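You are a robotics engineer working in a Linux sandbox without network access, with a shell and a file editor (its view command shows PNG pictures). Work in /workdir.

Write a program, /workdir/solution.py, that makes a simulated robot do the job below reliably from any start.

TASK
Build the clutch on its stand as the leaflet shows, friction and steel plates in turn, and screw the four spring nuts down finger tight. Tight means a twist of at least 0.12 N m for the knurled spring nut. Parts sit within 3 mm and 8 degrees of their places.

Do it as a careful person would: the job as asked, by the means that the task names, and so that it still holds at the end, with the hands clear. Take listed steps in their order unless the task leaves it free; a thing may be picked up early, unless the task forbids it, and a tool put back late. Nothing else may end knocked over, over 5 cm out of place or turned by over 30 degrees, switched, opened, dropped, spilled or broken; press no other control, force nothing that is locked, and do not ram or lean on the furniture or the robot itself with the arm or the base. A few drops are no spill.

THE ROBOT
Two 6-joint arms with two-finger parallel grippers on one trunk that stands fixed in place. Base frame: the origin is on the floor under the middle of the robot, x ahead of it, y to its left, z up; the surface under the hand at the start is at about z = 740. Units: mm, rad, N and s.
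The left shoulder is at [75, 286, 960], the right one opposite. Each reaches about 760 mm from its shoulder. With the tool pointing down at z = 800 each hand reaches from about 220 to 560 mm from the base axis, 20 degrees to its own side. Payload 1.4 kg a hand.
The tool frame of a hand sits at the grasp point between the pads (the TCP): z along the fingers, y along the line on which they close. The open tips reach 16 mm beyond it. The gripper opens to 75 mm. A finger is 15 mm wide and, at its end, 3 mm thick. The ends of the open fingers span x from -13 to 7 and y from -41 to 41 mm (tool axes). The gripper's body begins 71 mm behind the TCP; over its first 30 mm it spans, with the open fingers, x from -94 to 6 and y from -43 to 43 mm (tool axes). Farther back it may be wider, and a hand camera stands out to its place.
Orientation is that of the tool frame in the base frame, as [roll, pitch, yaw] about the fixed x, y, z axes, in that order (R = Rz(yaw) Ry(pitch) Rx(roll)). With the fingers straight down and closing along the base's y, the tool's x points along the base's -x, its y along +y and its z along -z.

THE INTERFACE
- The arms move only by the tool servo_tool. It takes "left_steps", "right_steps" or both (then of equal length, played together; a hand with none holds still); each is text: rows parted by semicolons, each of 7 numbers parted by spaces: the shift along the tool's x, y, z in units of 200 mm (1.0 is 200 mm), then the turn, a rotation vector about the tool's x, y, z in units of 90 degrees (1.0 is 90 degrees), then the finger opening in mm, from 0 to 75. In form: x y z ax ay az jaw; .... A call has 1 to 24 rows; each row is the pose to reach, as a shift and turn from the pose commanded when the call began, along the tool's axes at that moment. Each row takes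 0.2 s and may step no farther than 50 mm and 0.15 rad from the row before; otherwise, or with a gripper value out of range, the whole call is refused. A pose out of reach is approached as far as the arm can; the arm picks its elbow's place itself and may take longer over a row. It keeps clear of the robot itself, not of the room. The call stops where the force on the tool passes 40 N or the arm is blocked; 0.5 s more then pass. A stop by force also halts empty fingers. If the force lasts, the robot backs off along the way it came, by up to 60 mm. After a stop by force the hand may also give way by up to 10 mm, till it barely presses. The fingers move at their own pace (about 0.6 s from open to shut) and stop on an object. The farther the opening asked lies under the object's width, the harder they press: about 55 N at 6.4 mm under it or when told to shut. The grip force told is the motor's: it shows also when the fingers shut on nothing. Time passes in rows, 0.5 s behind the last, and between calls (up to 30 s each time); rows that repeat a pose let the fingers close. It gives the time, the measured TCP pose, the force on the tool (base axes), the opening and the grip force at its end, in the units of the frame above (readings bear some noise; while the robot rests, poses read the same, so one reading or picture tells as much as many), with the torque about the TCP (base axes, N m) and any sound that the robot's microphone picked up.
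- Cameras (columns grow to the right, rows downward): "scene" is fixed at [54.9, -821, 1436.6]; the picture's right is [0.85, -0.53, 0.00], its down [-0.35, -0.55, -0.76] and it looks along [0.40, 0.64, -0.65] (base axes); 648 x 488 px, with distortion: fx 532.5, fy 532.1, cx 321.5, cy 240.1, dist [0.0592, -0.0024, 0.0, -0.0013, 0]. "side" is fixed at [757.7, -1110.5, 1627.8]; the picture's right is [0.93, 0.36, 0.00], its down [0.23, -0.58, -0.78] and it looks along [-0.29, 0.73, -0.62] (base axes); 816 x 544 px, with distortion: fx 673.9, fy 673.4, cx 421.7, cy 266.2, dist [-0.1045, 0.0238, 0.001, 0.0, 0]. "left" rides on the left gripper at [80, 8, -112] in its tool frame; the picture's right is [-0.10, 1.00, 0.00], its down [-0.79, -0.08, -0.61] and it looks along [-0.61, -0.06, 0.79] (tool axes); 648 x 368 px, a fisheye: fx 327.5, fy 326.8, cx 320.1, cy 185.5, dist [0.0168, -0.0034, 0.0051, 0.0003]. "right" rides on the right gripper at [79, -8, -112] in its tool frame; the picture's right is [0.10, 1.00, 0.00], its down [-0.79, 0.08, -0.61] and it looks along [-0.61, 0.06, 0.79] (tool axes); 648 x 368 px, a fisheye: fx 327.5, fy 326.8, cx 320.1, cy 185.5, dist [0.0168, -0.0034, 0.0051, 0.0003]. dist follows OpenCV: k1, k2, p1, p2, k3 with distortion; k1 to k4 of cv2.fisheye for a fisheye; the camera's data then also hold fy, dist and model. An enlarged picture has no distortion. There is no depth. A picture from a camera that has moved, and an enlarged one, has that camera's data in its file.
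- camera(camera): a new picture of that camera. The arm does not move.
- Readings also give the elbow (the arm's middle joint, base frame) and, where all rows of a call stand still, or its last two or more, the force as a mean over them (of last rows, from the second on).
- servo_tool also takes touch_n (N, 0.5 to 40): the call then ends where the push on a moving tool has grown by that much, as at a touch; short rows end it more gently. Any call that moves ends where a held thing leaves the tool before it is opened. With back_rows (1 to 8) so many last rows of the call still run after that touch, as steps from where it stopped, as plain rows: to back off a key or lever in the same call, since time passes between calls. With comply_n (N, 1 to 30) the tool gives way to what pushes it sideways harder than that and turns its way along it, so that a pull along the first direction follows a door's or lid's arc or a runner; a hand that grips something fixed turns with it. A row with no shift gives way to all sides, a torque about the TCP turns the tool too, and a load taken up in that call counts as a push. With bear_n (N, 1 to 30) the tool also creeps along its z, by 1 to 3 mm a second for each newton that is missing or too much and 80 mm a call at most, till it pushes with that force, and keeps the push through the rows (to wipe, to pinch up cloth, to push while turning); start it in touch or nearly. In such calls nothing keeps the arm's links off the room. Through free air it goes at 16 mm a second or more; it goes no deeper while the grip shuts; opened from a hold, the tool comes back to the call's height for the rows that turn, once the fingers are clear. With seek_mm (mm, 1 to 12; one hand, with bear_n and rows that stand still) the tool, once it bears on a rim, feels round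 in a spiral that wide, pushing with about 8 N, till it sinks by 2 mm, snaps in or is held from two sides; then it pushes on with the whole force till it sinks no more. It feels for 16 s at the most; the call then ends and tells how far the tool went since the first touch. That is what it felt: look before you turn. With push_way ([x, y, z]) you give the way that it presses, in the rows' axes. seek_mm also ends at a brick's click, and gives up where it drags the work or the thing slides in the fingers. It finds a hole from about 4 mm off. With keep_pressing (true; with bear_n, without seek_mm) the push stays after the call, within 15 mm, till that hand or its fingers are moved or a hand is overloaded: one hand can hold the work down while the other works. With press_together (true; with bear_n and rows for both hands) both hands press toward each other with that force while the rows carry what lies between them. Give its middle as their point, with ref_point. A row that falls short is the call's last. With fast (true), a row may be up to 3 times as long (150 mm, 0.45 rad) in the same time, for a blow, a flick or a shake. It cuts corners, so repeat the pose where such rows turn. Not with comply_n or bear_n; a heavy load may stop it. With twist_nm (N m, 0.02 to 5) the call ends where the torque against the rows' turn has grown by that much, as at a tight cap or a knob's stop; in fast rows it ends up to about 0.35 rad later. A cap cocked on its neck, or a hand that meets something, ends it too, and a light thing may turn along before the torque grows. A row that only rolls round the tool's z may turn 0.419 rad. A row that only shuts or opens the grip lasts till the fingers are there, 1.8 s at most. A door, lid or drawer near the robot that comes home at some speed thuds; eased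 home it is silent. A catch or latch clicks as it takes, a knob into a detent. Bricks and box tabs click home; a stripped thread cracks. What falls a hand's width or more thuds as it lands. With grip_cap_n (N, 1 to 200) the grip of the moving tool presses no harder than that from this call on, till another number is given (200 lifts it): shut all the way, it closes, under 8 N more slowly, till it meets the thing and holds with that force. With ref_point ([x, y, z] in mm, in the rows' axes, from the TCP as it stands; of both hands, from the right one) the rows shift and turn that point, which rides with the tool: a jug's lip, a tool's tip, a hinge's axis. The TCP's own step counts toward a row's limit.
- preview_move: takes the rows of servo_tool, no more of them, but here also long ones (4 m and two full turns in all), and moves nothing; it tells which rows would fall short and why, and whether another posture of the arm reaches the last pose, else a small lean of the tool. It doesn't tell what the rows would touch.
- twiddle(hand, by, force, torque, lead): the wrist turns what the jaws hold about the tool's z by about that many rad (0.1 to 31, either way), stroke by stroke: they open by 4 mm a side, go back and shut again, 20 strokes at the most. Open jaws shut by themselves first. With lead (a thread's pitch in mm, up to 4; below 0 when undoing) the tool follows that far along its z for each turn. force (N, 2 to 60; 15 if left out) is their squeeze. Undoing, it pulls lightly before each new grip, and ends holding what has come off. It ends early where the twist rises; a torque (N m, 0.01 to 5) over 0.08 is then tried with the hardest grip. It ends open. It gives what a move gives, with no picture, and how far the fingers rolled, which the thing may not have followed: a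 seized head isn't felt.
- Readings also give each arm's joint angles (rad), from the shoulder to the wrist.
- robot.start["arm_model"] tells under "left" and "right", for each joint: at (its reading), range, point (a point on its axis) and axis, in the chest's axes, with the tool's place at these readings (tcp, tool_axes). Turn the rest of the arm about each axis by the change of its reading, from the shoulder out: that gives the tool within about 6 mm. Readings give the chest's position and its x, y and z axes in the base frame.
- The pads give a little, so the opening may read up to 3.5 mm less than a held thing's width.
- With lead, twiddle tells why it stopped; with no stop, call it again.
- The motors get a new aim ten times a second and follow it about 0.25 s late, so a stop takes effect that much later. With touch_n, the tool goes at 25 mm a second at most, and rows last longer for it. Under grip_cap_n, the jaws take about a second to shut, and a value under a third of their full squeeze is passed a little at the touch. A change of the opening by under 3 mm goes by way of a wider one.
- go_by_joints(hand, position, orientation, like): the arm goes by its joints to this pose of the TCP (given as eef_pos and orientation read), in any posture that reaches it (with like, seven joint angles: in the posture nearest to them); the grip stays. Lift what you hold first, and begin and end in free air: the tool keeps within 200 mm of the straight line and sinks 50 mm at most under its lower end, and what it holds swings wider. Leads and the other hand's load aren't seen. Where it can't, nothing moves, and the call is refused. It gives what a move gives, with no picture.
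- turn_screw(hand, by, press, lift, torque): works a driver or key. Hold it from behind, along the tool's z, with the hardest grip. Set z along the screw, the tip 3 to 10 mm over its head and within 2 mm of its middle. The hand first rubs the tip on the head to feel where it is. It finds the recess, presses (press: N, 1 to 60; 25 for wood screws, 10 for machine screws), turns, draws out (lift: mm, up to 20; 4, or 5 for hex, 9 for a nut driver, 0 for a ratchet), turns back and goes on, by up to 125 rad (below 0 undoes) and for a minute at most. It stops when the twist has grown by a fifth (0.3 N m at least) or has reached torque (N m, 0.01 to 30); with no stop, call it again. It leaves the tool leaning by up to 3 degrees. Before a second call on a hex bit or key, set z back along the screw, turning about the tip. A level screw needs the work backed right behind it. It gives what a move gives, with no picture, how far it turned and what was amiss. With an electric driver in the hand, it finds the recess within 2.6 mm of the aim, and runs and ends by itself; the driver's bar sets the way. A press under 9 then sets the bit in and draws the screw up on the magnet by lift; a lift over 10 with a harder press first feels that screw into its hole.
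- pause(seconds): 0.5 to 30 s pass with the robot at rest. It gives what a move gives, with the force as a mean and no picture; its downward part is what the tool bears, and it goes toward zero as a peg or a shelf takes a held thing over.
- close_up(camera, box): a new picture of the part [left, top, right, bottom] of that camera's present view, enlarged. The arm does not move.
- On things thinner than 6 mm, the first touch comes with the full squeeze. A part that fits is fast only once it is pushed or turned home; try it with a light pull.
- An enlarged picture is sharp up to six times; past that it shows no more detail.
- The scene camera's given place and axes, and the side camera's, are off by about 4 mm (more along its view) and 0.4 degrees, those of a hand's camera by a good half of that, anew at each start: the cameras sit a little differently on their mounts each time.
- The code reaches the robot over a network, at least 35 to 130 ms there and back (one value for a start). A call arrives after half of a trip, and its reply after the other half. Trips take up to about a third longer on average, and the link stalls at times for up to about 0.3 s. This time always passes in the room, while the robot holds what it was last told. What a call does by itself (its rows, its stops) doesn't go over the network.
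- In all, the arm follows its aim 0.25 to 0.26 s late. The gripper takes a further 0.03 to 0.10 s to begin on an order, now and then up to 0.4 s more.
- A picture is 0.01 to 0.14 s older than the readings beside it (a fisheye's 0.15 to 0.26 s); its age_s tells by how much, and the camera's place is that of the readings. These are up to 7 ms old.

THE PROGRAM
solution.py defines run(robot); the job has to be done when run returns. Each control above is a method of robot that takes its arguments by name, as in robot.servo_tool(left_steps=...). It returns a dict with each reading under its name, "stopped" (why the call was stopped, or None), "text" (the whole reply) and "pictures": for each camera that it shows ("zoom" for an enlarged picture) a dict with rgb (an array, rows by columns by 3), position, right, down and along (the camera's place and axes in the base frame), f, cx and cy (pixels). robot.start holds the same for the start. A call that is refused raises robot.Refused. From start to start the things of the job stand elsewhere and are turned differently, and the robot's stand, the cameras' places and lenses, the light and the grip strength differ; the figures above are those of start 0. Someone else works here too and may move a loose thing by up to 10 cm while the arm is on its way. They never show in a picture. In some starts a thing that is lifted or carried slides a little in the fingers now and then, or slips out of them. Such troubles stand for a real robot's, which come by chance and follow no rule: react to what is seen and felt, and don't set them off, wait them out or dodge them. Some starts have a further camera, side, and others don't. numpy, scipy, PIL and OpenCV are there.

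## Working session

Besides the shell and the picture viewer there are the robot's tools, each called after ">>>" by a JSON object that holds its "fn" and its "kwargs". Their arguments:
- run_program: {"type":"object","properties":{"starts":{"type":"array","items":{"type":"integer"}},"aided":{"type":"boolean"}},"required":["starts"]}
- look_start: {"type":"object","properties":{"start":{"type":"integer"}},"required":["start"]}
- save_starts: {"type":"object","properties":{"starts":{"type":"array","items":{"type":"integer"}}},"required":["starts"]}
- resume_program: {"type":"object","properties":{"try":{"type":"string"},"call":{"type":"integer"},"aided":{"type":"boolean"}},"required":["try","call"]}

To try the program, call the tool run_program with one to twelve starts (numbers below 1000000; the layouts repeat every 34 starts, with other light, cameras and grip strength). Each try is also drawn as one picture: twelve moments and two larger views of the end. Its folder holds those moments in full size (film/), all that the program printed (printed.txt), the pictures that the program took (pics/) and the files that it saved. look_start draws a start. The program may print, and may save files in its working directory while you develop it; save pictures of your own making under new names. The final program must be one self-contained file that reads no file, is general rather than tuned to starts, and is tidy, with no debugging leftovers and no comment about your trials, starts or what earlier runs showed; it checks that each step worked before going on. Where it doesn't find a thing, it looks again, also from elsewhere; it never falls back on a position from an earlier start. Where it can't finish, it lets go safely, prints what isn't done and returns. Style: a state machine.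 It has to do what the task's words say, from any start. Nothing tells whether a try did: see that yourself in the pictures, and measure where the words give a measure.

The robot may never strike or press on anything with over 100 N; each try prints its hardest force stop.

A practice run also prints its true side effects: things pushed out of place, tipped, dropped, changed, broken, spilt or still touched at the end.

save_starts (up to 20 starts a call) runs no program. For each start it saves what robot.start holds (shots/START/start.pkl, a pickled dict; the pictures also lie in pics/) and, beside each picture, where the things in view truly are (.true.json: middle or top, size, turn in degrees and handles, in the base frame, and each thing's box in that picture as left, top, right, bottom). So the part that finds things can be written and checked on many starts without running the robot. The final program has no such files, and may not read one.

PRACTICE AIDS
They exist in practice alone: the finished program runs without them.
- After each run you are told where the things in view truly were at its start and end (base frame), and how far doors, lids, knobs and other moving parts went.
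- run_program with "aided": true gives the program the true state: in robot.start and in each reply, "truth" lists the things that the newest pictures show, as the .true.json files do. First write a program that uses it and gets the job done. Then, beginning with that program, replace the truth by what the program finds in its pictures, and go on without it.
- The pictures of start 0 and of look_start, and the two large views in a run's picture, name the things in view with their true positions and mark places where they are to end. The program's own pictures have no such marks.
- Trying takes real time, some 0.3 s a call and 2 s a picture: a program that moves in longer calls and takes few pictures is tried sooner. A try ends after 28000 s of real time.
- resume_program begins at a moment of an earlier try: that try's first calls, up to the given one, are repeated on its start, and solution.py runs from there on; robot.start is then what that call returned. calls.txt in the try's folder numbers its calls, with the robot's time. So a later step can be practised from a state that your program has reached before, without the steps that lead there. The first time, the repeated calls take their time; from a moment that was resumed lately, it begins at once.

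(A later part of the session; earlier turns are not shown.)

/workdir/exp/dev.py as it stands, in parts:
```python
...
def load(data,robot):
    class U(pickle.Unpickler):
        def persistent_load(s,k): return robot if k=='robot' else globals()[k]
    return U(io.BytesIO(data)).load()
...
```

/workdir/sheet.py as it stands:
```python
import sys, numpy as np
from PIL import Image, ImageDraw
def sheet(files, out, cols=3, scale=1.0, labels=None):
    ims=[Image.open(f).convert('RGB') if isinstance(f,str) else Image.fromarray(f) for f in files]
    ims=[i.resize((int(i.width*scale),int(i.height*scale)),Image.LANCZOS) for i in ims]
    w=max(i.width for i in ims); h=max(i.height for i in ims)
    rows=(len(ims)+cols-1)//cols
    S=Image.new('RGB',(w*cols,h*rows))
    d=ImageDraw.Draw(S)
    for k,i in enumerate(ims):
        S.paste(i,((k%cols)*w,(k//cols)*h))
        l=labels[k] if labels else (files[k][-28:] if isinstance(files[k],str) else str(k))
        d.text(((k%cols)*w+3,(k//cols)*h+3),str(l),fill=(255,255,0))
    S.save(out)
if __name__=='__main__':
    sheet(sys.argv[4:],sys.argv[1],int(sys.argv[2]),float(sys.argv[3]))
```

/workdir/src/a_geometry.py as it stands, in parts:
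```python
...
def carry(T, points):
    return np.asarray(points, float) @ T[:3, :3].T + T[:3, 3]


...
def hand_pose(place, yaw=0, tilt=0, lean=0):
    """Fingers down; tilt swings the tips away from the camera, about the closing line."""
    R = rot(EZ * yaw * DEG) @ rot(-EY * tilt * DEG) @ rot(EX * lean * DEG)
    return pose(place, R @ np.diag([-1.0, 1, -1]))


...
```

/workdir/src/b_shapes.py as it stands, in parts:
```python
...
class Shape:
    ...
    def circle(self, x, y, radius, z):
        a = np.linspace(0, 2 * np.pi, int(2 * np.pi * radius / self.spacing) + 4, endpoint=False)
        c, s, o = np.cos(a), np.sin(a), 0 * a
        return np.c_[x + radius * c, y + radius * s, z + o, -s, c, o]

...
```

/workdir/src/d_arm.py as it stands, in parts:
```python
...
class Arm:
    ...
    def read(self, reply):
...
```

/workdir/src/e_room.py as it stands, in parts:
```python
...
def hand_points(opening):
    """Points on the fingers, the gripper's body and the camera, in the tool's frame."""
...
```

```bash
sleep 200; cat /tmp/p1.txt
```

```text
0 [ 500. -110.] right buR30/27 baR15/26 waR15/28 huR15/27 frL30/26 stR30/26 frR45/26 stR30/26 frL30/25 prR15/26 beR15/26 spR15/28 spR15/28 spR15/28 spR15/28 nuR15/28 nuR15/28 nuR15/28 nuR15/28 piR15/28 11s
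1 [600. -60.] right buL45/27 baR45/25 waR30/27 huR30/27 frL45/26 stR30/26 frL45/24 stR45/26 frL45/22 prR45/25 beR45/25 spR30/27 spR30/27 spR30/27 spR30/27 nuR30/27 nuR30/27 nuR30/27 nuR30/27 piL45/27 9s
2 [500. -60.] right buR15/28 baR30/25 waR15/28 huR15/27 frL30/26 stR30/26 frR45/26 stR30/26 frL30/26 prR15/26 beR-12/20 spR15/28 spR15/28 spR30/27 spR30/24 nuR15/28 nuR15/28 nuR15/28 nuR15/28 **lifter pin NOPLAN [146. -18. -18.] t76** 9s
3 [ 500. -160.] right buR15/28 baR15/26 waR15/28 huR15/28 frR30/27 stR30/26 frR30/26 stR30/26 frL45/22 prR15/26 [release bearing r t43 -12>-25 @-135,-270 res30 r13] beR15/27 spR15/28 spR15/28 spR15/28 spR30/26 nuR15/28 nuR15/28 nuR15/28 nuR15/28 piR15/28 8s
4 [ 500. -110.] right [bush l t34 45>10 @-180,-0 res1 r16] buR15/28 baR15/26 waR15/28 huR-0/27 frR30/26 stR30/26 frR45/26 stR30/26 frL30/25 prR15/26 beR15/28 spR15/28 spR15/28 spR15/28 spR30/24 nuR15/28 nuR15/28 nuR15/28 nuR15/28 piR15/28 14s
5 [ 450. -160.] right buR15/28 baR15/26 waR15/28 huR15/27 frR15/27 stR30/26 frR30/27 stR30/26 frR45/26 prR15/26 **release bearing NOPLAN [-228. -267.  -14.] t45** spR15/28 spR15/28 **spring NOPLAN [-240.  217.  -16.] t0** **spring NOPLAN [-244. -176.  -19.] t90** nuR15/28 nuR15/28 nuR15/28 nuR15/28 piR15/28 10s
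6 [ 550. -110.] right buR15/28 baR30/25 waR15/28 huR15/28 frR45/26 stR30/26 frL45/26 stR30/26 frL45/22 prR30/25 beR30/26 spR15/28 spR15/28 spR30/27 spR30/22 nuR15/28 nuR15/28 nuR15/28 nuR15/28 piL45/27 17s
7 [ 600. -160.] right buR30/27 baR30/25 waR30/27 huR30/27 frR45/26 stR30/26 frR45/24 stR45/26 [friction plate l t0 15>15 @-120,240 res0 r18] frR30/27 prR30/25 beR30/27 spR30/27 spR30/26 spR45/25 [spring r t90 45>-30 @-180,-15 res15 r18] spR30/27 nuR30/27 nuR30/27 nuR30/27 nuR30/27 piR45/27 25s
8 [ 450. -160.] right [bush l t90 30>15 @-15,120 res90 r15] [bush l t90 45>-20 @-135,120 res25 r18] buR15/28 baR15/26 waR15/28 huR15/27 frR15/27 stR30/26 frR30/27 stR30/26 frR45/26 prR15/25 beR15/28 spR15/28 spR15/28 spR15/28 **spring NOPLAN [-243. -123.  -16.] t0** nuR15/28 nuR15/28 nuR15/28 nuR15/28 piR15/28 15s
9 [ 550. -210.] right buR15/27 baR15/26 waR15/28 huR15/28 frR30/27 stR30/26 frR30/26 stR45/26 [friction plate l t0 15>15 @-135,240 res0 r18] frR15/28 prR30/25 beR30/27 spR15/28 spR15/28 spR15/25 [spring l t90 45>-30 @-165,165 res15 r18] spR15/28 nuR15/28 nuR15/28 nuR15/28 nuR15/28 piR30/27 29s
10 [ 600. -160.] right buR30/27 baR30/25 waR30/27 huR30/27 frR45/26 stR30/26 frR45/24 stR45/26 [friction plate l t0 15>15 @-120,240 res0 r18] frR30/27 prR30/25 **release bearing NOPLAN [ 86. 103. -12.] t0** spR30/27 spR30/27 spR30/27 spR30/26 nuR30/27 nuR30/27 nuR30/27 nuR30/27 piR30/27 17s
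11 [500. -60.] right buR-12/23 baR30/25 waR15/28 huR15/28 frL30/26 stR30/26 frR45/26 stR30/26 frL30/26 prR15/26 beR15/28 spR15/28 spR15/28 spR15/28 spR15/27 nuR15/28 nuR15/28 nuR15/28 nuR15/28 piR15/28 7s
12 [ 550. -160.] right buR30/27 baR15/26 waR15/28 huR15/27 frR30/27 stR30/26 frR45/24 stR30/26 [friction plate l t0 15>15 @-120,225 res0 r19] frR15/28 prR30/25 beR30/27 spR15/28 spR15/28 spR15/27 spR30/27 nuR15/28 nuR15/28 nuR15/28 nuR15/28 piR15/28 14s
13 [500. -60.] right [bush r t90 45>-30 @-165,-15 res15 r17] buR15/28 baR30/25 waR15/28 huR15/27 frL30/26 stR30/26 frR45/26 stR30/26 frL30/26 prR15/26 beR15/28 spR15/28 spR15/28 spR15/28 spR-12/24 nuR15/28 nuR15/28 nuR15/28 nuR15/28 piR15/28 15s
14 [ 500. -160.] right buR-12/25 baR15/26 waR15/28 huR15/28 frR30/27 stR30/26 frR30/26 stR30/26 frL45/22 prR15/26 beR15/27 spR15/28 spR15/28 spR30/27 spL45/25 nuR15/28 nuR15/28 nuR15/28 nuR15/28 piR15/28 13s
15 [ 550. -210.] right buR15/28 baR15/26 waR15/28 huR15/28 frR30/27 stR30/26 frR30/26 stR45/26 [friction plate l t0 15>15 @-120,240 res0 r18] frR15/28 prR15/26 **release bearing NOPLAN [-234.  -81.  -16.] t28** spR15/28 spR15/28 spR15/28 spR15/27 nuR15/28 nuR15/28 nuR15/28 nuR15/28 piR15/28 16s
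16 [550. -10.] right buR30/27 baL30/25 waL30/27 huR30/27 frL30/26 stR30/26 frL30/26 stR45/26 frL30/26 prR30/25 beR30/27 spR30/27 spR30/27 spR30/26 spR-25/23 nuR30/27 nuR30/27 nuR30/27 nuR30/27 piR30/27 15s
17 [ 550. -110.] right [bush r t32 15>-15 @-180,30 res2 r14] buR15/28 baR15/26 waR15/28 huR15/27 frR45/26 stR30/26 frL45/26 stR30/26 frL45/22 prR30/25 [release bearing r t43 15>48 @-165,-210 res10 r15] beR30/27 spR15/28 spR15/28 spL45/27 [spring r t90 45>20 @30,-135 res90 r16] [spring r t90 45>-30 @-30,-135 res15 r18] spR15/28 nuR15/28 nuR15/28 nuR15/28 nuR15/28 piR30/27 15s
18 [ 500. -160.] right buR15/23 baR15/26 waR15/28 huR15/27 frR30/27 stR30/26 frR30/26 stR30/26 frL45/22 prR15/26 beR15/23 spR15/28 spR15/27 spR-0/27 [spring r t90 45>-30 @-180,180 res15 r15] spR15/28 nuR15/27 nuR15/27 nuR15/27 nuR15/27 piR15/28 17s
19 [ 500. -110.] right [bush r t90 45>15 @-30,120 res90 r16] [bush r t90 45>-25 @-165,45 res20 r18] buR15/28 baR15/26 waR15/28 huR15/27 frL30/26 stR30/26 frR45/26 stR30/26 frL30/25 prR15/26 beR-12/24 spL30/27 spR30/27 spR15/27 spR15/27 nuR15/28 nuR15/28 nuR15/28 nuR15/28 piR15/28 12s
20 [ 600. -260.] right [bush r t90 15>15 @-120,-120 res90 r17] [bush r t90 45>-30 @-105,-180 res15 r18] buR30/27 baR30/25 waR30/27 huR30/27 frR30/27 stR30/26 frR30/25 stR45/26 [friction plate l t0 30>30 @-120,240 res0 r18] frR15/28 prR30/25 **release bearing NOPLAN [-176. -450.  -16.] t27** spR15/28 spR15/28 spR15/28 spR30/23 nuR15/28 nuR15/28 nuR15/28 nuR15/28 piR30/27 19s
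21 [ 500. -160.] right [bush l t90 45>15 @-165,45 res90 r15] [bush r t90 45>-20 @-105,-135 res25 r18] buR15/28 baR15/26 waR15/28 huR15/27 frR30/27 stR30/26 frR30/26 stR30/26 frL45/22 prR15/26 beR15/28 spR15/28 spR15/28 spR15/28 spR30/27 nuR15/28 nuR15/28 nuR15/28 nuR15/28 piR15/28 12s
22 [ 550. -160.] right buR15/27 baR15/26 waR15/28 huR15/28 frR30/27 stR30/26 frR45/24 stR30/26 [friction plate l t0 15>15 @-120,225 res0 r19] frR15/28 prR30/25 beR30/27 spR15/28 spR15/27 spR45/27 spR15/25 nuR15/28 nuR15/28 nuR15/28 nuR15/28 piR15/28 21s
23 [ 450. -260.] right buR-25/21 baR15/26 waR15/27 huR15/28 frR15/27 stR30/27 frR15/27 stR30/26 frR30/27 prR15/26 beR15/28 spR15/28 spR15/28 spR15/28 [spring r t90 30>15 @45,-150 res90 r16] [spring r t90 45>-30 @-60,-120 res15 r18] spR15/28 nuR15/28 nuR15/28 nuR15/28 nuR15/28 piR15/28 17s
24 [ 550. -110.] right buR30/27 baR15/26 waR15/28 huR15/27 frR45/26 stR30/26 frL45/26 stR30/26 frL45/22 prR30/25 beR30/27 spR15/28 spR15/28 spR15/28 spR15/28 nuR15/28 nuR15/28 nuR15/28 nuR15/28 piR30/27 12s
25 [550. -60.] right buR-12/23 baR30/25 waR30/27 huR30/27 frL30/26 stR30/26 frL30/26 stR30/26 frL45/26 prR30/25 beL45/25 spR15/28 spR15/28 spR30/27 spL45/27 nuR15/28 nuR15/28 nuR15/28 nuR15/28 piR30/27 13s
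26 [550. -60.] right buR30/27 baR30/25 waR30/27 huR30/27 frL30/26 stR30/26 frL30/26 stR30/26 frL45/26 prR30/25 beR30/27 spR15/28 spR15/28 spR15/28 spL45/26 nuR15/28 nuR15/28 nuR15/28 nuR15/28 piR30/22 11s
27 [ 500. -260.] right buR15/28 baR15/26 waR15/28 huR15/28 frR15/27 stR30/26 frR15/27 stR30/26 frR30/27 prR15/26 beR15/27 spR15/28 spR30/27 spR30/27 spR15/27 nuR15/28 nuR15/28 nuR15/28 nuR15/28 piR15/28 18s
28 [ 500. -160.] right buR15/26 baR15/26 waR15/28 huR15/27 frR30/27 stR30/26 frR30/26 stR30/26 frL45/22 prR15/26 beR-12/20 spR15/28 spR15/28 spR15/28 spR15/28 nuR15/28 nuR15/28 nuR15/28 nuR15/28 piR15/27 12s
29 [550. -60.] right buR30/27 baR30/25 waR30/27 huR30/27 frL30/26 stR30/26 frL30/26 stR30/26 frL45/26 prR30/25 **release bearing NOPLAN [-231. -338.  -15.] t35** spR15/27 spL30/27 spR30/27 [spring r t90 45>-30 @-165,-180 res15 r18] spR15/28 nuR15/28 nuR15/28 nuR15/28 nuR15/28 **lifter pin NOPLAN [-252. -163.  -16.] t180** 15s
30 [ 550. -110.] right buR15/28 baR15/26 waR15/28 huR15/28 frR45/26 stR30/26 frL45/26 stR30/26 frL45/22 prR30/25 beR30/25 spR15/28 spR15/28 spR15/28 **spring NOPLAN [104.  57. -16.] t0** nuR15/28 nuR15/28 nuR15/28 nuR15/28 piR30/27 14s
31 [ 500. -160.] right [bush r t90 45>15 @-30,-120 res90 r15] [bush r t90 15>15 @-90,-120 res90 r17] [bush r t90 45>-20 @-30,-120 res25 r19] buR15/28 baR15/26 waR15/28 huR-0/27 frR30/27 stR30/26 frR30/26 stR30/26 frL45/22 prR15/26 beR15/19 spR15/28 spR15/28 spR15/28 spR30/24 nuR15/28 nuR15/28 nuR15/28 nuR15/28 piR15/28 17s
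32 [ 500. -210.] right buR15/28 baR15/26 waR15/28 huR15/27 frR15/27 stR30/26 frR15/27 stR30/26 frR45/26 prR15/26 beR15/27 spR15/28 spR15/28 spR15/27 [spring l t90 45>-30 @-180,240 res15 r18] spR15/28 nuR15/28 nuR15/28 nuR15/28 nuR15/28 piR30/27 19s
33 [ 450. -160.] right **bush NOPLAN [-255.  310.  -17.] t0** baR15/26 waR15/28 huR-12/27 frR15/27 stR30/26 frR30/27 stR30/26 frR45/26 prR15/26 beR15/27 spL30/27 spL30/27 spR15/27 **spring NOPLAN [-237.   74.  -16.] t0** nuR15/28 nuR15/28 nuR15/28 nuR15/28 piR15/28 12s
```

>>> {"fn": "look_start", "kwargs": {"start": 33}}

```text
t: 0.0
left_eef_pos: [314.1, 116.2, 970.6]
left_orientation: [3.138, 0.005, 3.14]
left_ft_force: [-0.8, -0.3, -0.6]
left_ft_torque: [0.01, 0.02, -0.01]
left_opening: 75.1
left_gripper_force: 0.1
left_joint angles: [0.555, 0.298, 0.0, 1.518, 1.323, 1.578, 0.553]
left_elbow: [145.1, 252.3, 1212.5]
right_eef_pos: [341.8, -194.8, 970.5]
right_orientation: [3.133, 0.0, -3.14]
right_ft_force: [0.5, 0.4, -0.7]
right_ft_torque: [-0.02, -0.01, -0.01]
right_opening: 75.1
right_gripper_force: 0.1
right_joint angles: [0.309, 0.265, 0.0, 1.56, 1.312, 1.562, 0.307]
right_elbow: [144.1, -274.1, 1214.2]
chest position: [-0.1, 0.2, 960.1]
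chest axes: [[1.0, 0.0, 0.0], [0.0, 1.0, 0.0], [0.0, 0.0, 1.0]]
pictures: runs/032_start33/pics/000_scene.png, runs/032_start33/pics/000_right.png, runs/032_start33/pics/000_left.png, runs/032_start33/pics/000_side.png
```

```bash
cd /workdir; grep -l preview exp/*.py runs/*/solution.py; for f in $(grep -l preview runs/*/solution.py); do echo == $f; d=$(dirname $f); head -c 2500 $d/printed.txt; done; ls shots/33/pics
```

```text
exp/g3.py
runs/004_start0/solution.py
runs/011_start5/solution.py
== runs/004_start0/solution.py
0.7853546142578125 dict_keys(['stopped', 'text', 't', 'left_eef_pos', 'left_orientation', 'left_ft_force', 'left_ft_torque', 'left_opening', 'left_gripper_force', 'left_joint angles', 'left_elbow', 'right_eef_pos', 'right_orientation', 'right_ft_force', 'right_ft_torque', 'right_opening', 'right_gripper_force', 'right_joint angles', 'right_elbow', "left joints allow a turn about the tool's z of", 'chest position', 'chest axes', 'pictures']) <class 'dict'> []
t: 1.8
left_eef_pos: [298.1, 297.1, 980.3]
left_orientation: [3.138, -0.009, 3.142]
left_ft_force: [0.7, -0.4, -0.4]
left_ft_torque: [-0.02, -0.01, 0.02]
left_opening: 75.0
left_gripper_force: 0.0
left_joint angles: [0.012, 0.044, 0.0, 1.78, 1.325, 1.574, 0.012]
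left_elbow: [94.1, 299.0, 1223.3]
right_eef_pos: [290.3, -165.2, 1022.5]
right_orientation: [3.133, 0.004, -3.142]
right_ft_force: [0.3, 0.2, -0.2]
right_ft_torque: [0.0, 0.0, 0.01]
right_opening: 74.8
right_gripper_force: 0.2
right_joint angles: [0.454, 0.134, 0.0, 1.513, 1.489, 1.566, 0.454]
right_elbow: [109.7, -272.5, 1222.9]
left joints allow a turn about the tool's z of: [2.094, -2.094]
chest position: [-0.0, 0.2, 960.1]
chest axes: [[1.0, 0.0, 0.0], [0.0, 1.0, 0.0], [0.0, 0.0, 1.0]]
0.740605354309082 [ 0.4   1.4   2.4   0.33 -0.31 -0.37] [-0.15  0.52 -0.43]
pause [ 0.7   1.4   2.4   0.33 -0.31 -0.37] t: 5.1
left_eef_pos: [298.0, 297.9, 980.3]
left_orientation: [3.138, -0.007, -3.14]
left_ft_force: [1.0, -0.3, -0.6]
left_mean force: [0.11, -0.24, -0.22]
left_ft_torque: [0.01, -0.01, 0.01]
left_opening: 75.0
left_gripper_force: 0.0
left_joint angles: [0.01, 0.044, 0.0, 1.78, 1.325, 1.574, 0.012]
left_elbow: [94.1, 299.0, 1223.3]
right_eef_pos: [450.7, -128.6, 902.4]
right_orientation: [3.138, 0.007, -2.799]
right_ft_force: [-2.4, -0.8, -1.0]
right_mean force: [-2.95, -1.18, -0.88]
right_ft_torque: [0.02, -0.06, 0.0]
right_opening: 74.8
right_gripper_force: 0.0
right_joint angles: [0.405, 0.84, 0.0, 0.946, 1.349, 1.567, 0.065]
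right_elbow: [257.2, -214.4, 1135.2]
chest position: [-0.0, 0.2, 960.1]
chest axes: [[1.0, 0.0, 0.0], [0.0, 1.0, 0.0], [0.0, 0.0, 1.0]]
1.240159511566162 taken
2.49 times; it has an f, cx and cy of its own {'position': array([ 377.7, -162.2, 1013. ]), 'right': array([-0.43,  0.91,  0.  ]), 'down': array([0.71, 0.33, 0.62]), 'along': array([ 0.56,  0.27, -0.79]), 'f': 816.7, 'cx': 324.2, 'cy': 367.4, 'age_s': 0.213} (648, 648, 3)
{'position': array([ 377.7, -162.2, 1013. ]), 'right': array([-0.43,  0.91,  0.  ]), 'down== runs/011_start5/solution.py
A mean [0.24 0.23 1.28] sd [0.51 0.52 0.52 0.07 0.14 0.18 0.16 0.07 0.05]
B mean [-0.27  0.35  1.73] sd [0.75 0.35 1.42 0.04 0.18 0.16 0.11 0.08 0.07]
C mean [-0.14  0.26  1.97] sd [0.45 0.56 1.23 0.07 0.18 0.14 0.14 0.11 0.07]
D mean [0.06 0.22 1.96] sd [0.91 0.86 0.66 0.09 0.08 0.16 0.14 0.09 0.11]
E mean [-0.19  0.45  0.79] sd [0.36 0.67 0.58 0.07 0.08 0.1  0.17 0.09 0.1 ]
F mean [0.41 0.35 2.92] sd [0.64 0.57 1.07 0.09 0.15 0.2  0.17 0.1  0.09]
A mean [-0.11  0.1   0.86] sd [0.64 0.43 0.8  0.08 0.17 0.22 0.15 0.1  0.11]
B mean [0.92 0.16 1.56] sd [0.29 0.39 1.   0.07 0.17 0.09 0.09 0.02 0.12]
C mean [0.1  0.25 1.6 ] sd [0.32 0.69 0.25 0.08 0.06 0.1  0.12 0.11 0.05]
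D mean [1.1  0.07 2.04] sd [0.41 0.38 0.76 0.06 0.14 0.11 0.13 0.06 0.11]
E mean [-0.16  0.08  0.97] sd [0.6  0.26 0.73 0.06 0.13 0.09 0.09 0.09 0.11]
F mean [0.88 0.07 1.86] sd [0.61 0.64 1.13 0.12 0.16 0.15 0.13 0.05 0.1 ]
['stopped', 'text', 'every row is in reach', 'pictures']
000_left.json
000_left.png
000_left.true.json
000_right.json
000_right.png
000_right.true.json
000_scene.json
000_scene.png
000_scene.true.json
000_side.json
000_side.png
000_side.true.json
```

View /workdir/runs/032_start33/pics/000_scene.png

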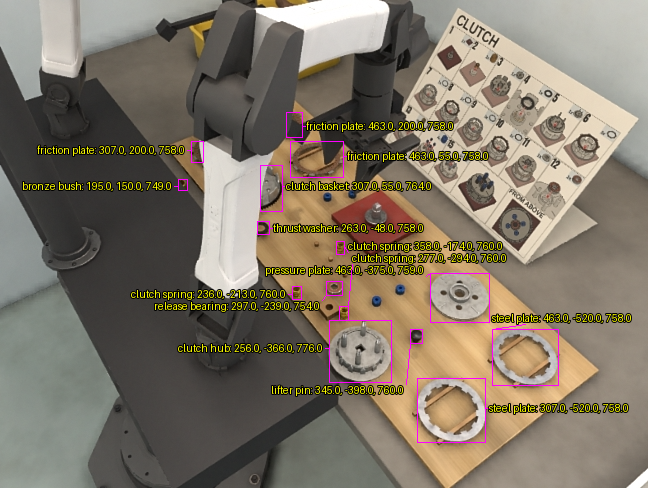

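View /workdir/runs/032_start33/pics/000_side.png

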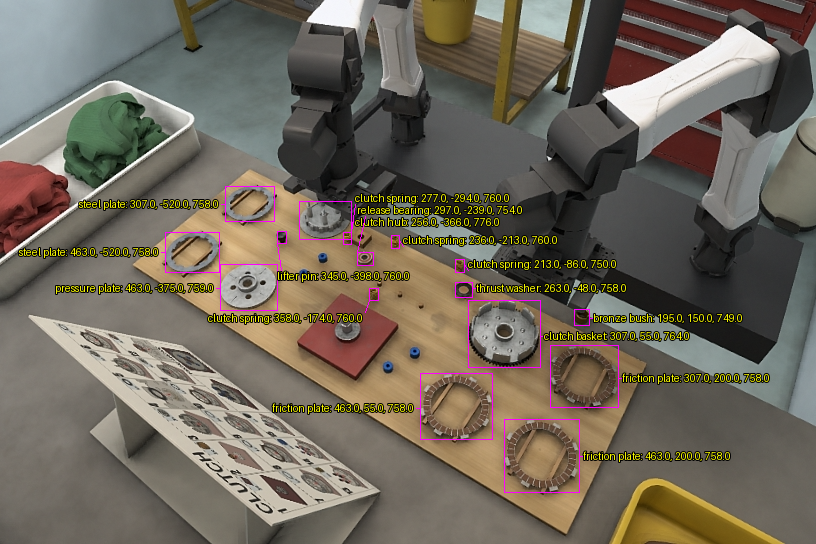

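```bash
cd /workdir; cat exp/g3.py; tail -c 1500 runs/011_start5/printed.txt; ls runs/012* runs/013* runs/014*; cat runs/014_start5/printed.txt | head -50
```

```text
import pickle
np.set_printoptions(precision=2,suppress=True,linewidth=200)
def run(robot):
    R=Arm(robot,'right'); L=Arm(robot,'left'); rng=np.random.default_rng(0)
    L.travel(L.angles_for([hand_pose([200,560,1000],yaw=60)])[0])
    a=R; amp=np.array([0.35,0.9,-0.75,0.6,0.45,0.4])*DEG
    alt=lambda v:np.array([x*(-1)**k for k,x in enumerate(v)])
    pats=dict(A=alt([2]*6+[1.5,1,.5,0]),B=alt(np.linspace(2.2,0,17)),C=np.array([1.6*(1-k/12)*(1,1,-1,-1)[k%4] for k in range(13)]),D=alt([2.2,1.9,1.6,1.3,1,.7,.4,0]),E=alt([1.5]*8+[.7,0]),F=alt(np.linspace(1.5,0.6,12).tolist()+[0]))
    for B in (hand_pose([540,-120,880],20,35),hand_pose([400,-250,860],0,0)):
        a.travel(a.angles_for([B])[0])
        for name,pat in pats.items():
            E=[]
            for i in range(7):
                T=nudged(B,np.r_[rng.normal(0,2,3),rng.normal(0,.01,3)]); q1,q0=a.angles_for([T,nudged(T,np.r_[rng.normal(0,2,2),12,0,0,0])])
                a.send([q0]); n=len(pat); u=np.minimum(1,np.arange(1,n+1)/(n*0.5))[:,None]
                a.send(q0+(q1-q0)*u+pat[:,None]*amp); E.append(np.r_[a.chain.tool(a.q)[:3,3]-T[:3,3],(a.q-q1)/DEG])
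            E=np.array(E); print(name,'mean',E.mean(0)[:3],'sd',E.std(0))
    a.travel(a.angles_for([hand_pose([330,-200,860],0,0)])[0]); P=[]
    while len(P)<260:
        p=(rng.uniform(170,330),rng.uniform(-500,150),rng.choice([748,790,850]),rng.uniform(-130,160),rng.uniform(-28,48))
        T=hand_pose(p[:3],*p[3:]); q,ok=a.solve([T])
        if not ok[0]: continue
        st=inv(a.chain.tool(a.aim))@a.chain.tool(np.linspace(a.aim,q[0],5)[1:])
        text='; '.join(' '.join('%.5f'%x for x in np.r_[s[:3,3]/200,rotvec(s[:3,:3])/(np.pi/2),40]) for s in st)
        r=robot.preview_move(right_steps=text); P.append((p,q[0],r['text']))
    print([k for k in r]); pickle.dump(P,open('g3.pkl','wb'))
A mean [0.24 0.23 1.28] sd [0.51 0.52 0.52 0.07 0.14 0.18 0.16 0.07 0.05]
B mean [-0.27  0.35  1.73] sd [0.75 0.35 1.42 0.04 0.18 0.16 0.11 0.08 0.07]
C mean [-0.14  0.26  1.97] sd [0.45 0.56 1.23 0.07 0.18 0.14 0.14 0.11 0.07]
D mean [0.06 0.22 1.96] sd [0.91 0.86 0.66 0.09 0.08 0.16 0.14 0.09 0.11]
E mean [-0.19  0.45  0.79] sd [0.36 0.67 0.58 0.07 0.08 0.1  0.17 0.09 0.1 ]
F mean [0.41 0.35 2.92] sd [0.64 0.57 1.07 0.09 0.15 0.2  0.17 0.1  0.09]
A mean [-0.11  0.1   0.86] sd [0.64 0.43 0.8  0.08 0.17 0.22 0.15 0.1  0.11]
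B mean [0.92 0.16 1.56] sd [0.29 0.39 1.   0.07 0.17 0.09 0.09 0.02 0.12]
C mean [0.1  0.25 1.6 ] sd [0.32 0.69 0.25 0.08 0.06 0.1  0.12 0.11 0.05]
D mean [1.1  0.07 2.04] sd [0.41 0.38 0.76 0.06 0.14 0.11 0.13 0.06 0.11]
E mean [-0.16  0.08  0.97] sd [0.6  0.26 0.73 0.06 0.13 0.09 0.09 0.09 0.11]
F mean [0.88 0.07 1.86] sd [0.61 0.64 1.13 0.12 0.16 0.15 0.13 0.05 0.1 ]
['stopped', 'text', 'every row is in reach', 'pictures']
runs/012_start0:
calls.txt
film
film.png
pics
printed.txt
solution.py
state.pkl

runs/013_start0:
001_seebush.jpg
001_seebush.pk
002_handbush.jpg
002_handbush.pk
003_handbush.jpg
003_handbush.pk
004_site.jpg
004_site.pk
005_after.jpg
005_after.pk
006_builtbush.jpg
006_builtbush.pk
007_seebasket.jpg
007_seebasket.pk
008_handbasket.jpg
008_handbasket.pk
calls.txt
film
film.png
pics
printed.txt
s44.pkl
solution.py

runs/014_start0:
calls.txt
film
film.png
pics
printed.txt
solution.py

runs/014_start5:
calls.txt
film
film.png
pics
printed.txt
solution.py
A [-0.2 -0.2 -1.1] sd [1.1 0.7 2.2] down-up [1.2 0.8 2.9] x [-0.1  0.4  0.6] y [ 0.5 -0.1  1.1] qsd [ 7 21 28 20 10 10]
B [-1.3 -0.2 -2.2] sd [0.6 0.7 2. ] down-up [0.5 0.8 2.2] x [-0.5  0.5  1. ] y [ 0.3 -0.2  1.6] qsd [ 7 20 20 12  7  9]
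C [-0.6  0.  -0.2] sd [1.  0.5 1. ] down-up [ 1.  -0.1  0.5] x [0.4 0.6 0.3] y [-1.2  0.2  0.5] qsd [ 7 17 25 19  7  8]
D [-1.3 -1.  -1.1] sd [0.6 0.6 0.9] down-up [0.4 0.3 0.8] x [ 0.3 -0.1  0.6] y [-0.1  0.6 -0.1] qsd [ 7 14 17 12 10 11]
A [-0.4 -0.1 -0.4] sd [0.9 0.4 0.7] down-up [0.4 0.  0.8] x [-1.4 -0.1 -0.1] y [ 0.1 -0.6 -0.1] qsd [ 6 14 20 13  5 13]
B [-0.7 -0.  -0.7] sd [0.4 0.3 0.5] down-up [ 0.  -0.1  0.3] x [-0.2  0.  -0.1] y [-0.  -0.2 -0.3] qsd [ 8  9 13 14  8 21]
C [-0.3 -0.  -0.4] sd [0.5 0.5 0.3] down-up [-0.   0.4 -0.1] x [-0.6  0.1  0.4] y [-0.5 -0.2 -0.3] qsd [ 5 10  8 10 10 15]
D [-0.4 -0.1 -0.5] sd [0.2 0.3 0.3] down-up [0.  0.2 0.1] x [0. 0. 0.] y [0.1 0.2 0.2] qsd [4 4 6 9 8 9]
```

```bash
cd /workdir; cat > /tmp/t1.py <<'E'
exec(open('/workdir/lib.py').read())
P=pickle.load(open('runs/011_start5/g3.pkl','rb'))
import collections
print(collections.Counter(t[:150] for _,_,t in P).most_common(8))
H=hand_points(40); n=len(H)
rows=[]
for p,q,t in P:
    W=carry(hand_pose(p[:3],*p[3:]),H); bad='every row' not in t
    parts=[W[:-42],W[-42-16:-28],W[-28:-12],W[-12:]]
    low=W[W[:,2]<945]
    k=low[:,0].argmin()
    rows.append((low[k,0],low[k,2],low[k,1],np.flatnonzero(W[:,2]<945)[k]-n,bad,np.round(p),t[:110] if bad else ''))
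rows.sort(key=lambda r:r[0])
for r in rows:
    if r[0]<200 and (not r[4] or r[0]>140): print('%.0f z%.0f y%.0f pt%d'%r[:4],r[4],r[5],r[6])
E
python3 /tmp/t1.py
```

```text
[('every row is in reach', 178), ("right hand would fall short: row 4 (row 4: the arm would meet the robot's body; short by 23.0 mm and 0.122 rad; no clear posture reaches the last pose", 2), ("right hand would fall short: row 4 (row 4: the arm would meet the robot's body; short by 31.0 mm and 0.14 rad; no clear posture reaches the last pose ", 2), ("right hand would fall short: row 4 (row 4: the arm would meet the robot's body; short by 4.0 mm and 0.017 rad; no clear posture reaches the last pose ", 2), ("right hand would fall short: row 3, 4 (row 3: the arm would meet the robot's body; short by 36.0 mm and 0.14 rad; no clear posture reaches the last po", 1), ("right hand would fall short: row 4 (row 4: the arm would meet the robot's body; short by 25.0 mm and 0.227 rad; no clear posture reaches the last pose", 1), ("right hand would fall short: row 3, 4 (row 3: the arm would meet the robot's body; short by 31.0 mm and 0.14 rad; no clear posture reaches the last po", 1), ("right hand would fall short: row 4 (row 4: the arm would meet the robot's body; short by 30.0 mm and 0.175 rad; no clear posture reaches the last pose", 1)]
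28 z888 y96 pt-16 False [192.  94. 850. -11.  42.] 
50 z885 y42 pt-16 False [211.  14. 850. -20.  43.] 
54 z937 y-400 pt-20 False [ 183. -431.  850.  -27.   15.] 
54 z919 y-343 pt-13 False [ 206. -365.  850.    3.   30.] 
57 z928 y-81 pt-13 False [200. -42. 850.  27.  27.] 
78 z893 y-111 pt-16 False [ 240. -119.  850.  -13.   40.] 
79 z856 y-467 pt-17 False [ 192. -497.  748.    0.    5.] 
86 z877 y-343 pt-17 False [ 176. -360.  748.    9.   -7.] 
87 z870 y-493 pt-17 False [ 224. -500.  790.   10.   18.] 
89 z840 y-485 pt-13 False [ 249. -480.  790.   13.   37.] 
100 z929 y-159 pt-16 False [ 244. -194.  850.  -25.   26.] 
102 z906 y-96 pt-13 False [ 260. -112.  850.    5.   35.] 
102 z894 y-191 pt-13 False [ 262. -165.  850.   20.   40.] 
104 z815 y-518 pt-13 False [ 256. -453.  790.   33.   46.] 
105 z939 y-122 pt-21 False [ 202. -111.  850.   24.    8.] 
107 z871 y-141 pt-20 False [ 241. -121.  790.   -4.   18.] 
107 z943 y45 pt-49 False [225.  36. 850. 145.  -4.] 
112 z900 y-547 pt-13 False [ 260. -486.  850.   33.   37.] 
113 z865 y-504 pt-17 False [ 220. -498.  748.   20.    0.] 
115 z887 y-326 pt-16 False [ 273. -370.  850.  -26.   42.] 
116 z881 y-446 pt-13 False [ 281. -441.  850.   12.   44.] 
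117 z869 y-149 pt-17 False [ 254. -130.  790.   20.   19.] 
121 z874 y-125 pt-20 False [ 214. -152.  748.  -34.   -5.] 
121 z889 y27 pt-20 False [243.   7. 790. -23.  10.] 
121 z842 y-455 pt-17 False [ 241. -408.  748.   35.   12.] 
123 z929 y-12 pt-17 False [199.   2. 790.  34. -13.] 
127 z921 y-354 pt-58 False [ 212. -298.  850. -110.   10.] 
132 z935 y-475 pt-16 False [ 277. -469.  850.  -10.   24.] 
137 z929 y119 pt-16 False [283. 143. 850.  -2.  26.] 
137 z892 y-203 pt-17 False [ 203. -209.  748.   22.  -18.] 
137 z899 y-266 pt-20 False [ 182. -251.  748.  -20.  -27.] 
138 z943 y126 pt-24 False [230. 111. 850. -28.   5.] 
139 z908 y32 pt-49 False [231. -71. 850. 106. -22.] 
142 z826 y91 pt-50 True [235.  65. 748. 126.  16.] right hand would fall short: row 4 (row 4: the arm would meet the robot's body; short by 30.0 mm and 0.175 rad
143 z944 y-278 pt-25 False [ 202. -272.  850.   36.    1.] 
144 z903 y-170 pt-13 False [230. -37. 850.  68.  36.] 
144 z831 y-205 pt-37 True [ 213. -250.  748.  -80.   30.] right hand would fall short: row 4 (row 4: the arm would meet the robot's body; short by 25.0 mm and 0.227 rad
144 z822 y121 pt-50 True [236.  81. 748. 119.  13.] right hand would fall short: row 4 (row 4: the arm would meet the robot's body; short by 25.0 mm and 0.14 rad;
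145 z860 y-221 pt-20 True [ 257. -225.  748.  -18.    3.] right hand would fall short: row 4 (row 4: the arm would meet the robot's body; short by 4.0 mm and 0.017 rad;
146 z928 y-415 pt-20 False [ 221. -440.  790.  -41.  -13.] 
147 z880 y-61 pt-49 True [ 221. -156.  790.   98.   -6.] right hand would fall short: row 4 (row 4: the arm would meet the robot's body; short by 9.0 mm and 0.122 rad;
147 z845 y-180 pt-49 True [ 254. -219.  748.  128.   -2.] right hand would fall short: row 4 (row 4: the arm would meet the robot's body; short by 11.0 mm and 0.209 rad
147 z847 y-395 pt-20 True [ 272. -398.  748.  -15.   10.] right hand would fall short: row 4 (row 4: the arm would meet the robot's body; short by 13.0 mm and 0.017 rad
148 z926 y-122 pt-50 False [ 246. -121.  850.  143.   14.] 
148 z877 y-114 pt-29 True [219. -82. 790.  75.  25.] right hand would fall short: row 4 (row 4: the arm would meet the robot's body; short by 16.0 mm and 0.122 rad
149 z928 y-178 pt-17 False [ 213. -132.  790.   57.  -13.] 
150 z858 y-139 pt-13 True [232.  -9. 790.  69.  31.] right hand would fall short: row 4 (row 4: the arm would meet the robot's body; short by 5.0 mm and 0.035 rad;
151 z814 y-236 pt-29 True [ 215. -163.  748.   87.   44.] right hand would fall short: row 4 (row 4: the arm would meet the robot's body; short by 15.0 mm and 0.175 rad
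152 z914 y-402 pt-16 False [ 307. -414.  850.  -15.   32.] 
153 z859 y-184 pt-17 False [ 260. -147.  748.   34.    4.] 
153 z942 y-63 pt-20 False [189. -33. 790.  -0. -27.] 
154 z865 y-216 pt-49 True [ 238. -314.  790.  103.  -14.] right hand would fall short: row 4 (row 4: the arm would meet the robot's body; short by 6.0 mm and 0.087 rad;
157 z893 y-461 pt-20 False [ 221. -448.  748.  -16.  -19.] 
157 z914 y-110 pt-20 False [ 233. -175.  790.  -58.   -3.] 
158 z920 y-432 pt-20 False [ 227. -492.  790.  -61.   -7.] 
159 z886 y-506 pt-17 False [ 223. -459.  748.   59.  -13.] 
159 z923 y-395 pt-20 False [ 298. -419.  850.  -22.   21.] 
161 z931 y-19 pt-20 False [231.   1. 790.  -8. -16.] 
161 z803 y-222 pt-38 True [ 218. -203.  748.  -76.  -13.] right hand would fall short: row 4 (row 4: the arm would meet the robot's body; short by 4.0 mm and 0.035 rad;
162 z846 y57 pt-30 True [221.  48. 790.  81.  -8.] right hand would fall short: row 4 (row 4: the arm would meet the robot's body; short by 7.0 mm and 0.035 rad;
164 z890 y-47 pt-50 False [234. -69. 790. 108.  37.] 
165 z803 y106 pt-30 False [224.  97. 748.  77.  -3.] 
166 z811 y-113 pt-50 False [ 252. -177.  748.  109.    5.] 
168 z884 y41 pt-13 False [314. 115. 850.  37.  43.] 
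168 z829 y-199 pt-20 False [ 302. -177.  748.   -4.   18.] 
169 z906 y-174 pt-38 False [ 202. -124.  850.  -34.   -8.] 
169 z803 y-342 pt-30 False [ 227. -358.  748.   80.  -14.] 
169 z852 y-421 pt-17 False [ 289. -420.  748.   15.    7.] 
169 z922 y-287 pt-37 False [ 243. -341.  850.  -77.   39.] 
169 z848 y-166 pt-37 False [ 230. -166.  748.  -80.    2.] 
170 z905 y-127 pt-38 False [218. -91. 850. -57. -12.] 
170 z801 y-381 pt-57 False [ 240. -260.  748.  -95.  -24.] 
170 z930 y-35 pt-50 False [264. -50. 850. 132.  17.] 
171 z941 y-178 pt-20 False [ 219. -193.  790.  -53.  -26.] 
172 z854 y-251 pt-13 False [ 325. -278.  790.    1.   32.] 
172 z927 y-34 pt-29 False [249.   9. 850.  73.  35.] 
172 z899 y147 pt-20 False [273.  91. 790. -44.   5.] 
173 z852 y-574 pt-57 False [ 257. -466.  790. -102.  -20.] 
173 z899 y-130 pt-17 False [ 223. -137.  748.   30.  -26.] 
175 z913 y-100 pt-17 False [ 275. -105.  790.   14.   -3.] 
175 z902 y-158 pt-30 False [ 218. -203.  850.   61.  -28.] 
176 z938 y-386 pt-9 False [ 284. -278.  748.   60.   43.] 
176 z918 y-144 pt-13 False [320. -91. 850.  32.  31.] 
177 z905 y-311 pt-30 False [ 213. -360.  850.   44.  -17.] 
177 z848 y45 pt-29 False [239.  44. 748.  78.   2.] 
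178 z864 y-207 pt-50 False [ 238. -287.  790.   90.   12.] 
178 z940 y-232 pt-50 False [ 255. -268.  850.  110.   26.] 
178 z816 y-54 pt-50 False [ 242. -136.  748.   93.    8.] 
178 z940 y30 pt-17 False [308.  14. 850.   7.  14.] 
178 z905 y90 pt-30 False [223.  49. 850.  41.  -1.] 
178 z917 y-395 pt-17 False [ 254. -339.  790.   55.   -6.] 
179 z919 y-180 pt-20 False [ 267. -207.  790.  -36.   -7.] 
180 z920 y64 pt-29 False [254. 122. 850.  78.  41.] 
183 z828 y-284 pt-16 False [ 270. -422.  790.  -68.   41.] 
183 z904 y-456 pt-30 False [ 239. -480.  850.   77.  -20.] 
185 z870 y-258 pt-13 False [ 325. -213.  790.   30.   26.] 
185 z936 y72 pt-24 False [273.  25. 850. -46.   9.] 
187 z917 y-512 pt-13 False [ 326. -447.  850.   36.   31.] 
187 z888 y-422 pt-20 False [ 258. -442.  748.  -40.  -15.] 
187 z943 y-436 pt-28 False [ 247. -450.  850.  -43.    2.] 
188 z848 y-430 pt-58 False [ 260. -415.  748. -115.   36.] 
188 z884 y-386 pt-17 False [ 271. -386.  748.   21.  -11.] 
193 z921 y-600 pt-57 False [ 268. -491.  850.  -98.  -16.] 
193 z937 y-230 pt-20 False [ 245. -261.  790.  -61.  -21.] 
193 z935 y-244 pt-24 False [ 268. -312.  850.  -60.   10.] 
194 z817 y-168 pt-13 False [279. -41. 748.  67.  30.] 
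194 z938 y-213 pt-20 False [ 248. -235.  790.  -54.  -22.] 
195 z903 y-184 pt-38 False [ 244. -145.  850.  -66.  -24.] 
195 z892 y-348 pt-20 False [ 258. -323.  748.   -4.  -18.] 
197 z864 y-42 pt-49 False [327. -41. 790. 153. -14.] 
198 z829 y-291 pt-50 False [ 259. -363.  748.   91.   18.] 
199 z901 y-284 pt-20 False [ 298. -339.  790.  -44.    4.] 
200 z876 y-206 pt-17 False [ 293. -188.  748.   29.   -6.] 
200 z910 y88 pt-20 False [305.  88. 790. -17.  -1.] 
```

```bash
cd /workdir; cat > /tmp/t2.py <<'E'
exec(open('/workdir/lib.py').read())
ims=[]
for cam in ('scene','side'):
    j=json.load(open(f'shots/33/pics/000_{cam}.json')); im=cv2.imread(f'shots/33/pics/000_{cam}.png'); im=np.clip((im/255.)**.6*255,0,255).astype(np.uint8); im=cv2.resize(im,None,fx=1.5,fy=1.5)
    print(j)
    R=np.array([j['right'],j['down'],j['along']]); K=np.array([[j['f'],0,j['cx']],[0,j['fy'],j['cy']],[0,0,1]])
    def pr(P): return cv2.projectPoints((np.array(P,float)-j['position'])@R.T,np.zeros(3),np.zeros(3),K,np.array(j['dist']))[0][:,0]*1.5
    X,Y,Z0,Z1=map(float,sys.argv[1:5])
    for a,b in [((X,-Y,Z1),(X,Y,Z1)),((X,-Y,Z0),(X,Y,Z0)),((X,Y,Z1),(-100,Y,Z1)),((X,-Y,Z1),(-100,-Y,Z1)),((X,Y,Z1),(X,Y,Z0)),((X,-Y,Z1),(X,-Y,Z0))]:
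        for u in pr(np.linspace(a,b,40)): cv2.circle(im,tuple(u.round().astype(int)),1,(0,255,0),-1)
    ims.append(im[:732])
cv2.imwrite('v/plat.jpg',np.hstack([ims[0][:,:600],ims[1][:,400:]]))
E
python3 /tmp/t2.py 150 460 830 890
```

```text
{'position': [-84.4, -734.1, 1588.1], 'right': [0.8184, -0.5746, 0.0], 'down': [-0.4329, -0.6166, -0.6576], 'along': [0.3779, 0.5382, -0.7534], 'f': 599.1, 'cx': 321.5, 'cy': 240.1, 'fy': 598.7, 'dist': [0.0592, -0.0024, 0.0, -0.0013, 0], 'model': 'radial', 'age_s': 0.1}
{'position': [846.2, 234.7, 1588.1], 'right': [-0.5401, 0.8416, 0.0], 'down': [0.6457, 0.4144, -0.6413], 'along': [-0.5398, -0.3464, -0.7673], 'f': 598.2, 'cx': 421.7, 'cy': 266.2, 'fy': 597.8, 'dist': [-0.1045, 0.0238, 0.001, 0.0, 0], 'model': 'radial', 'age_s': 0.095}
```

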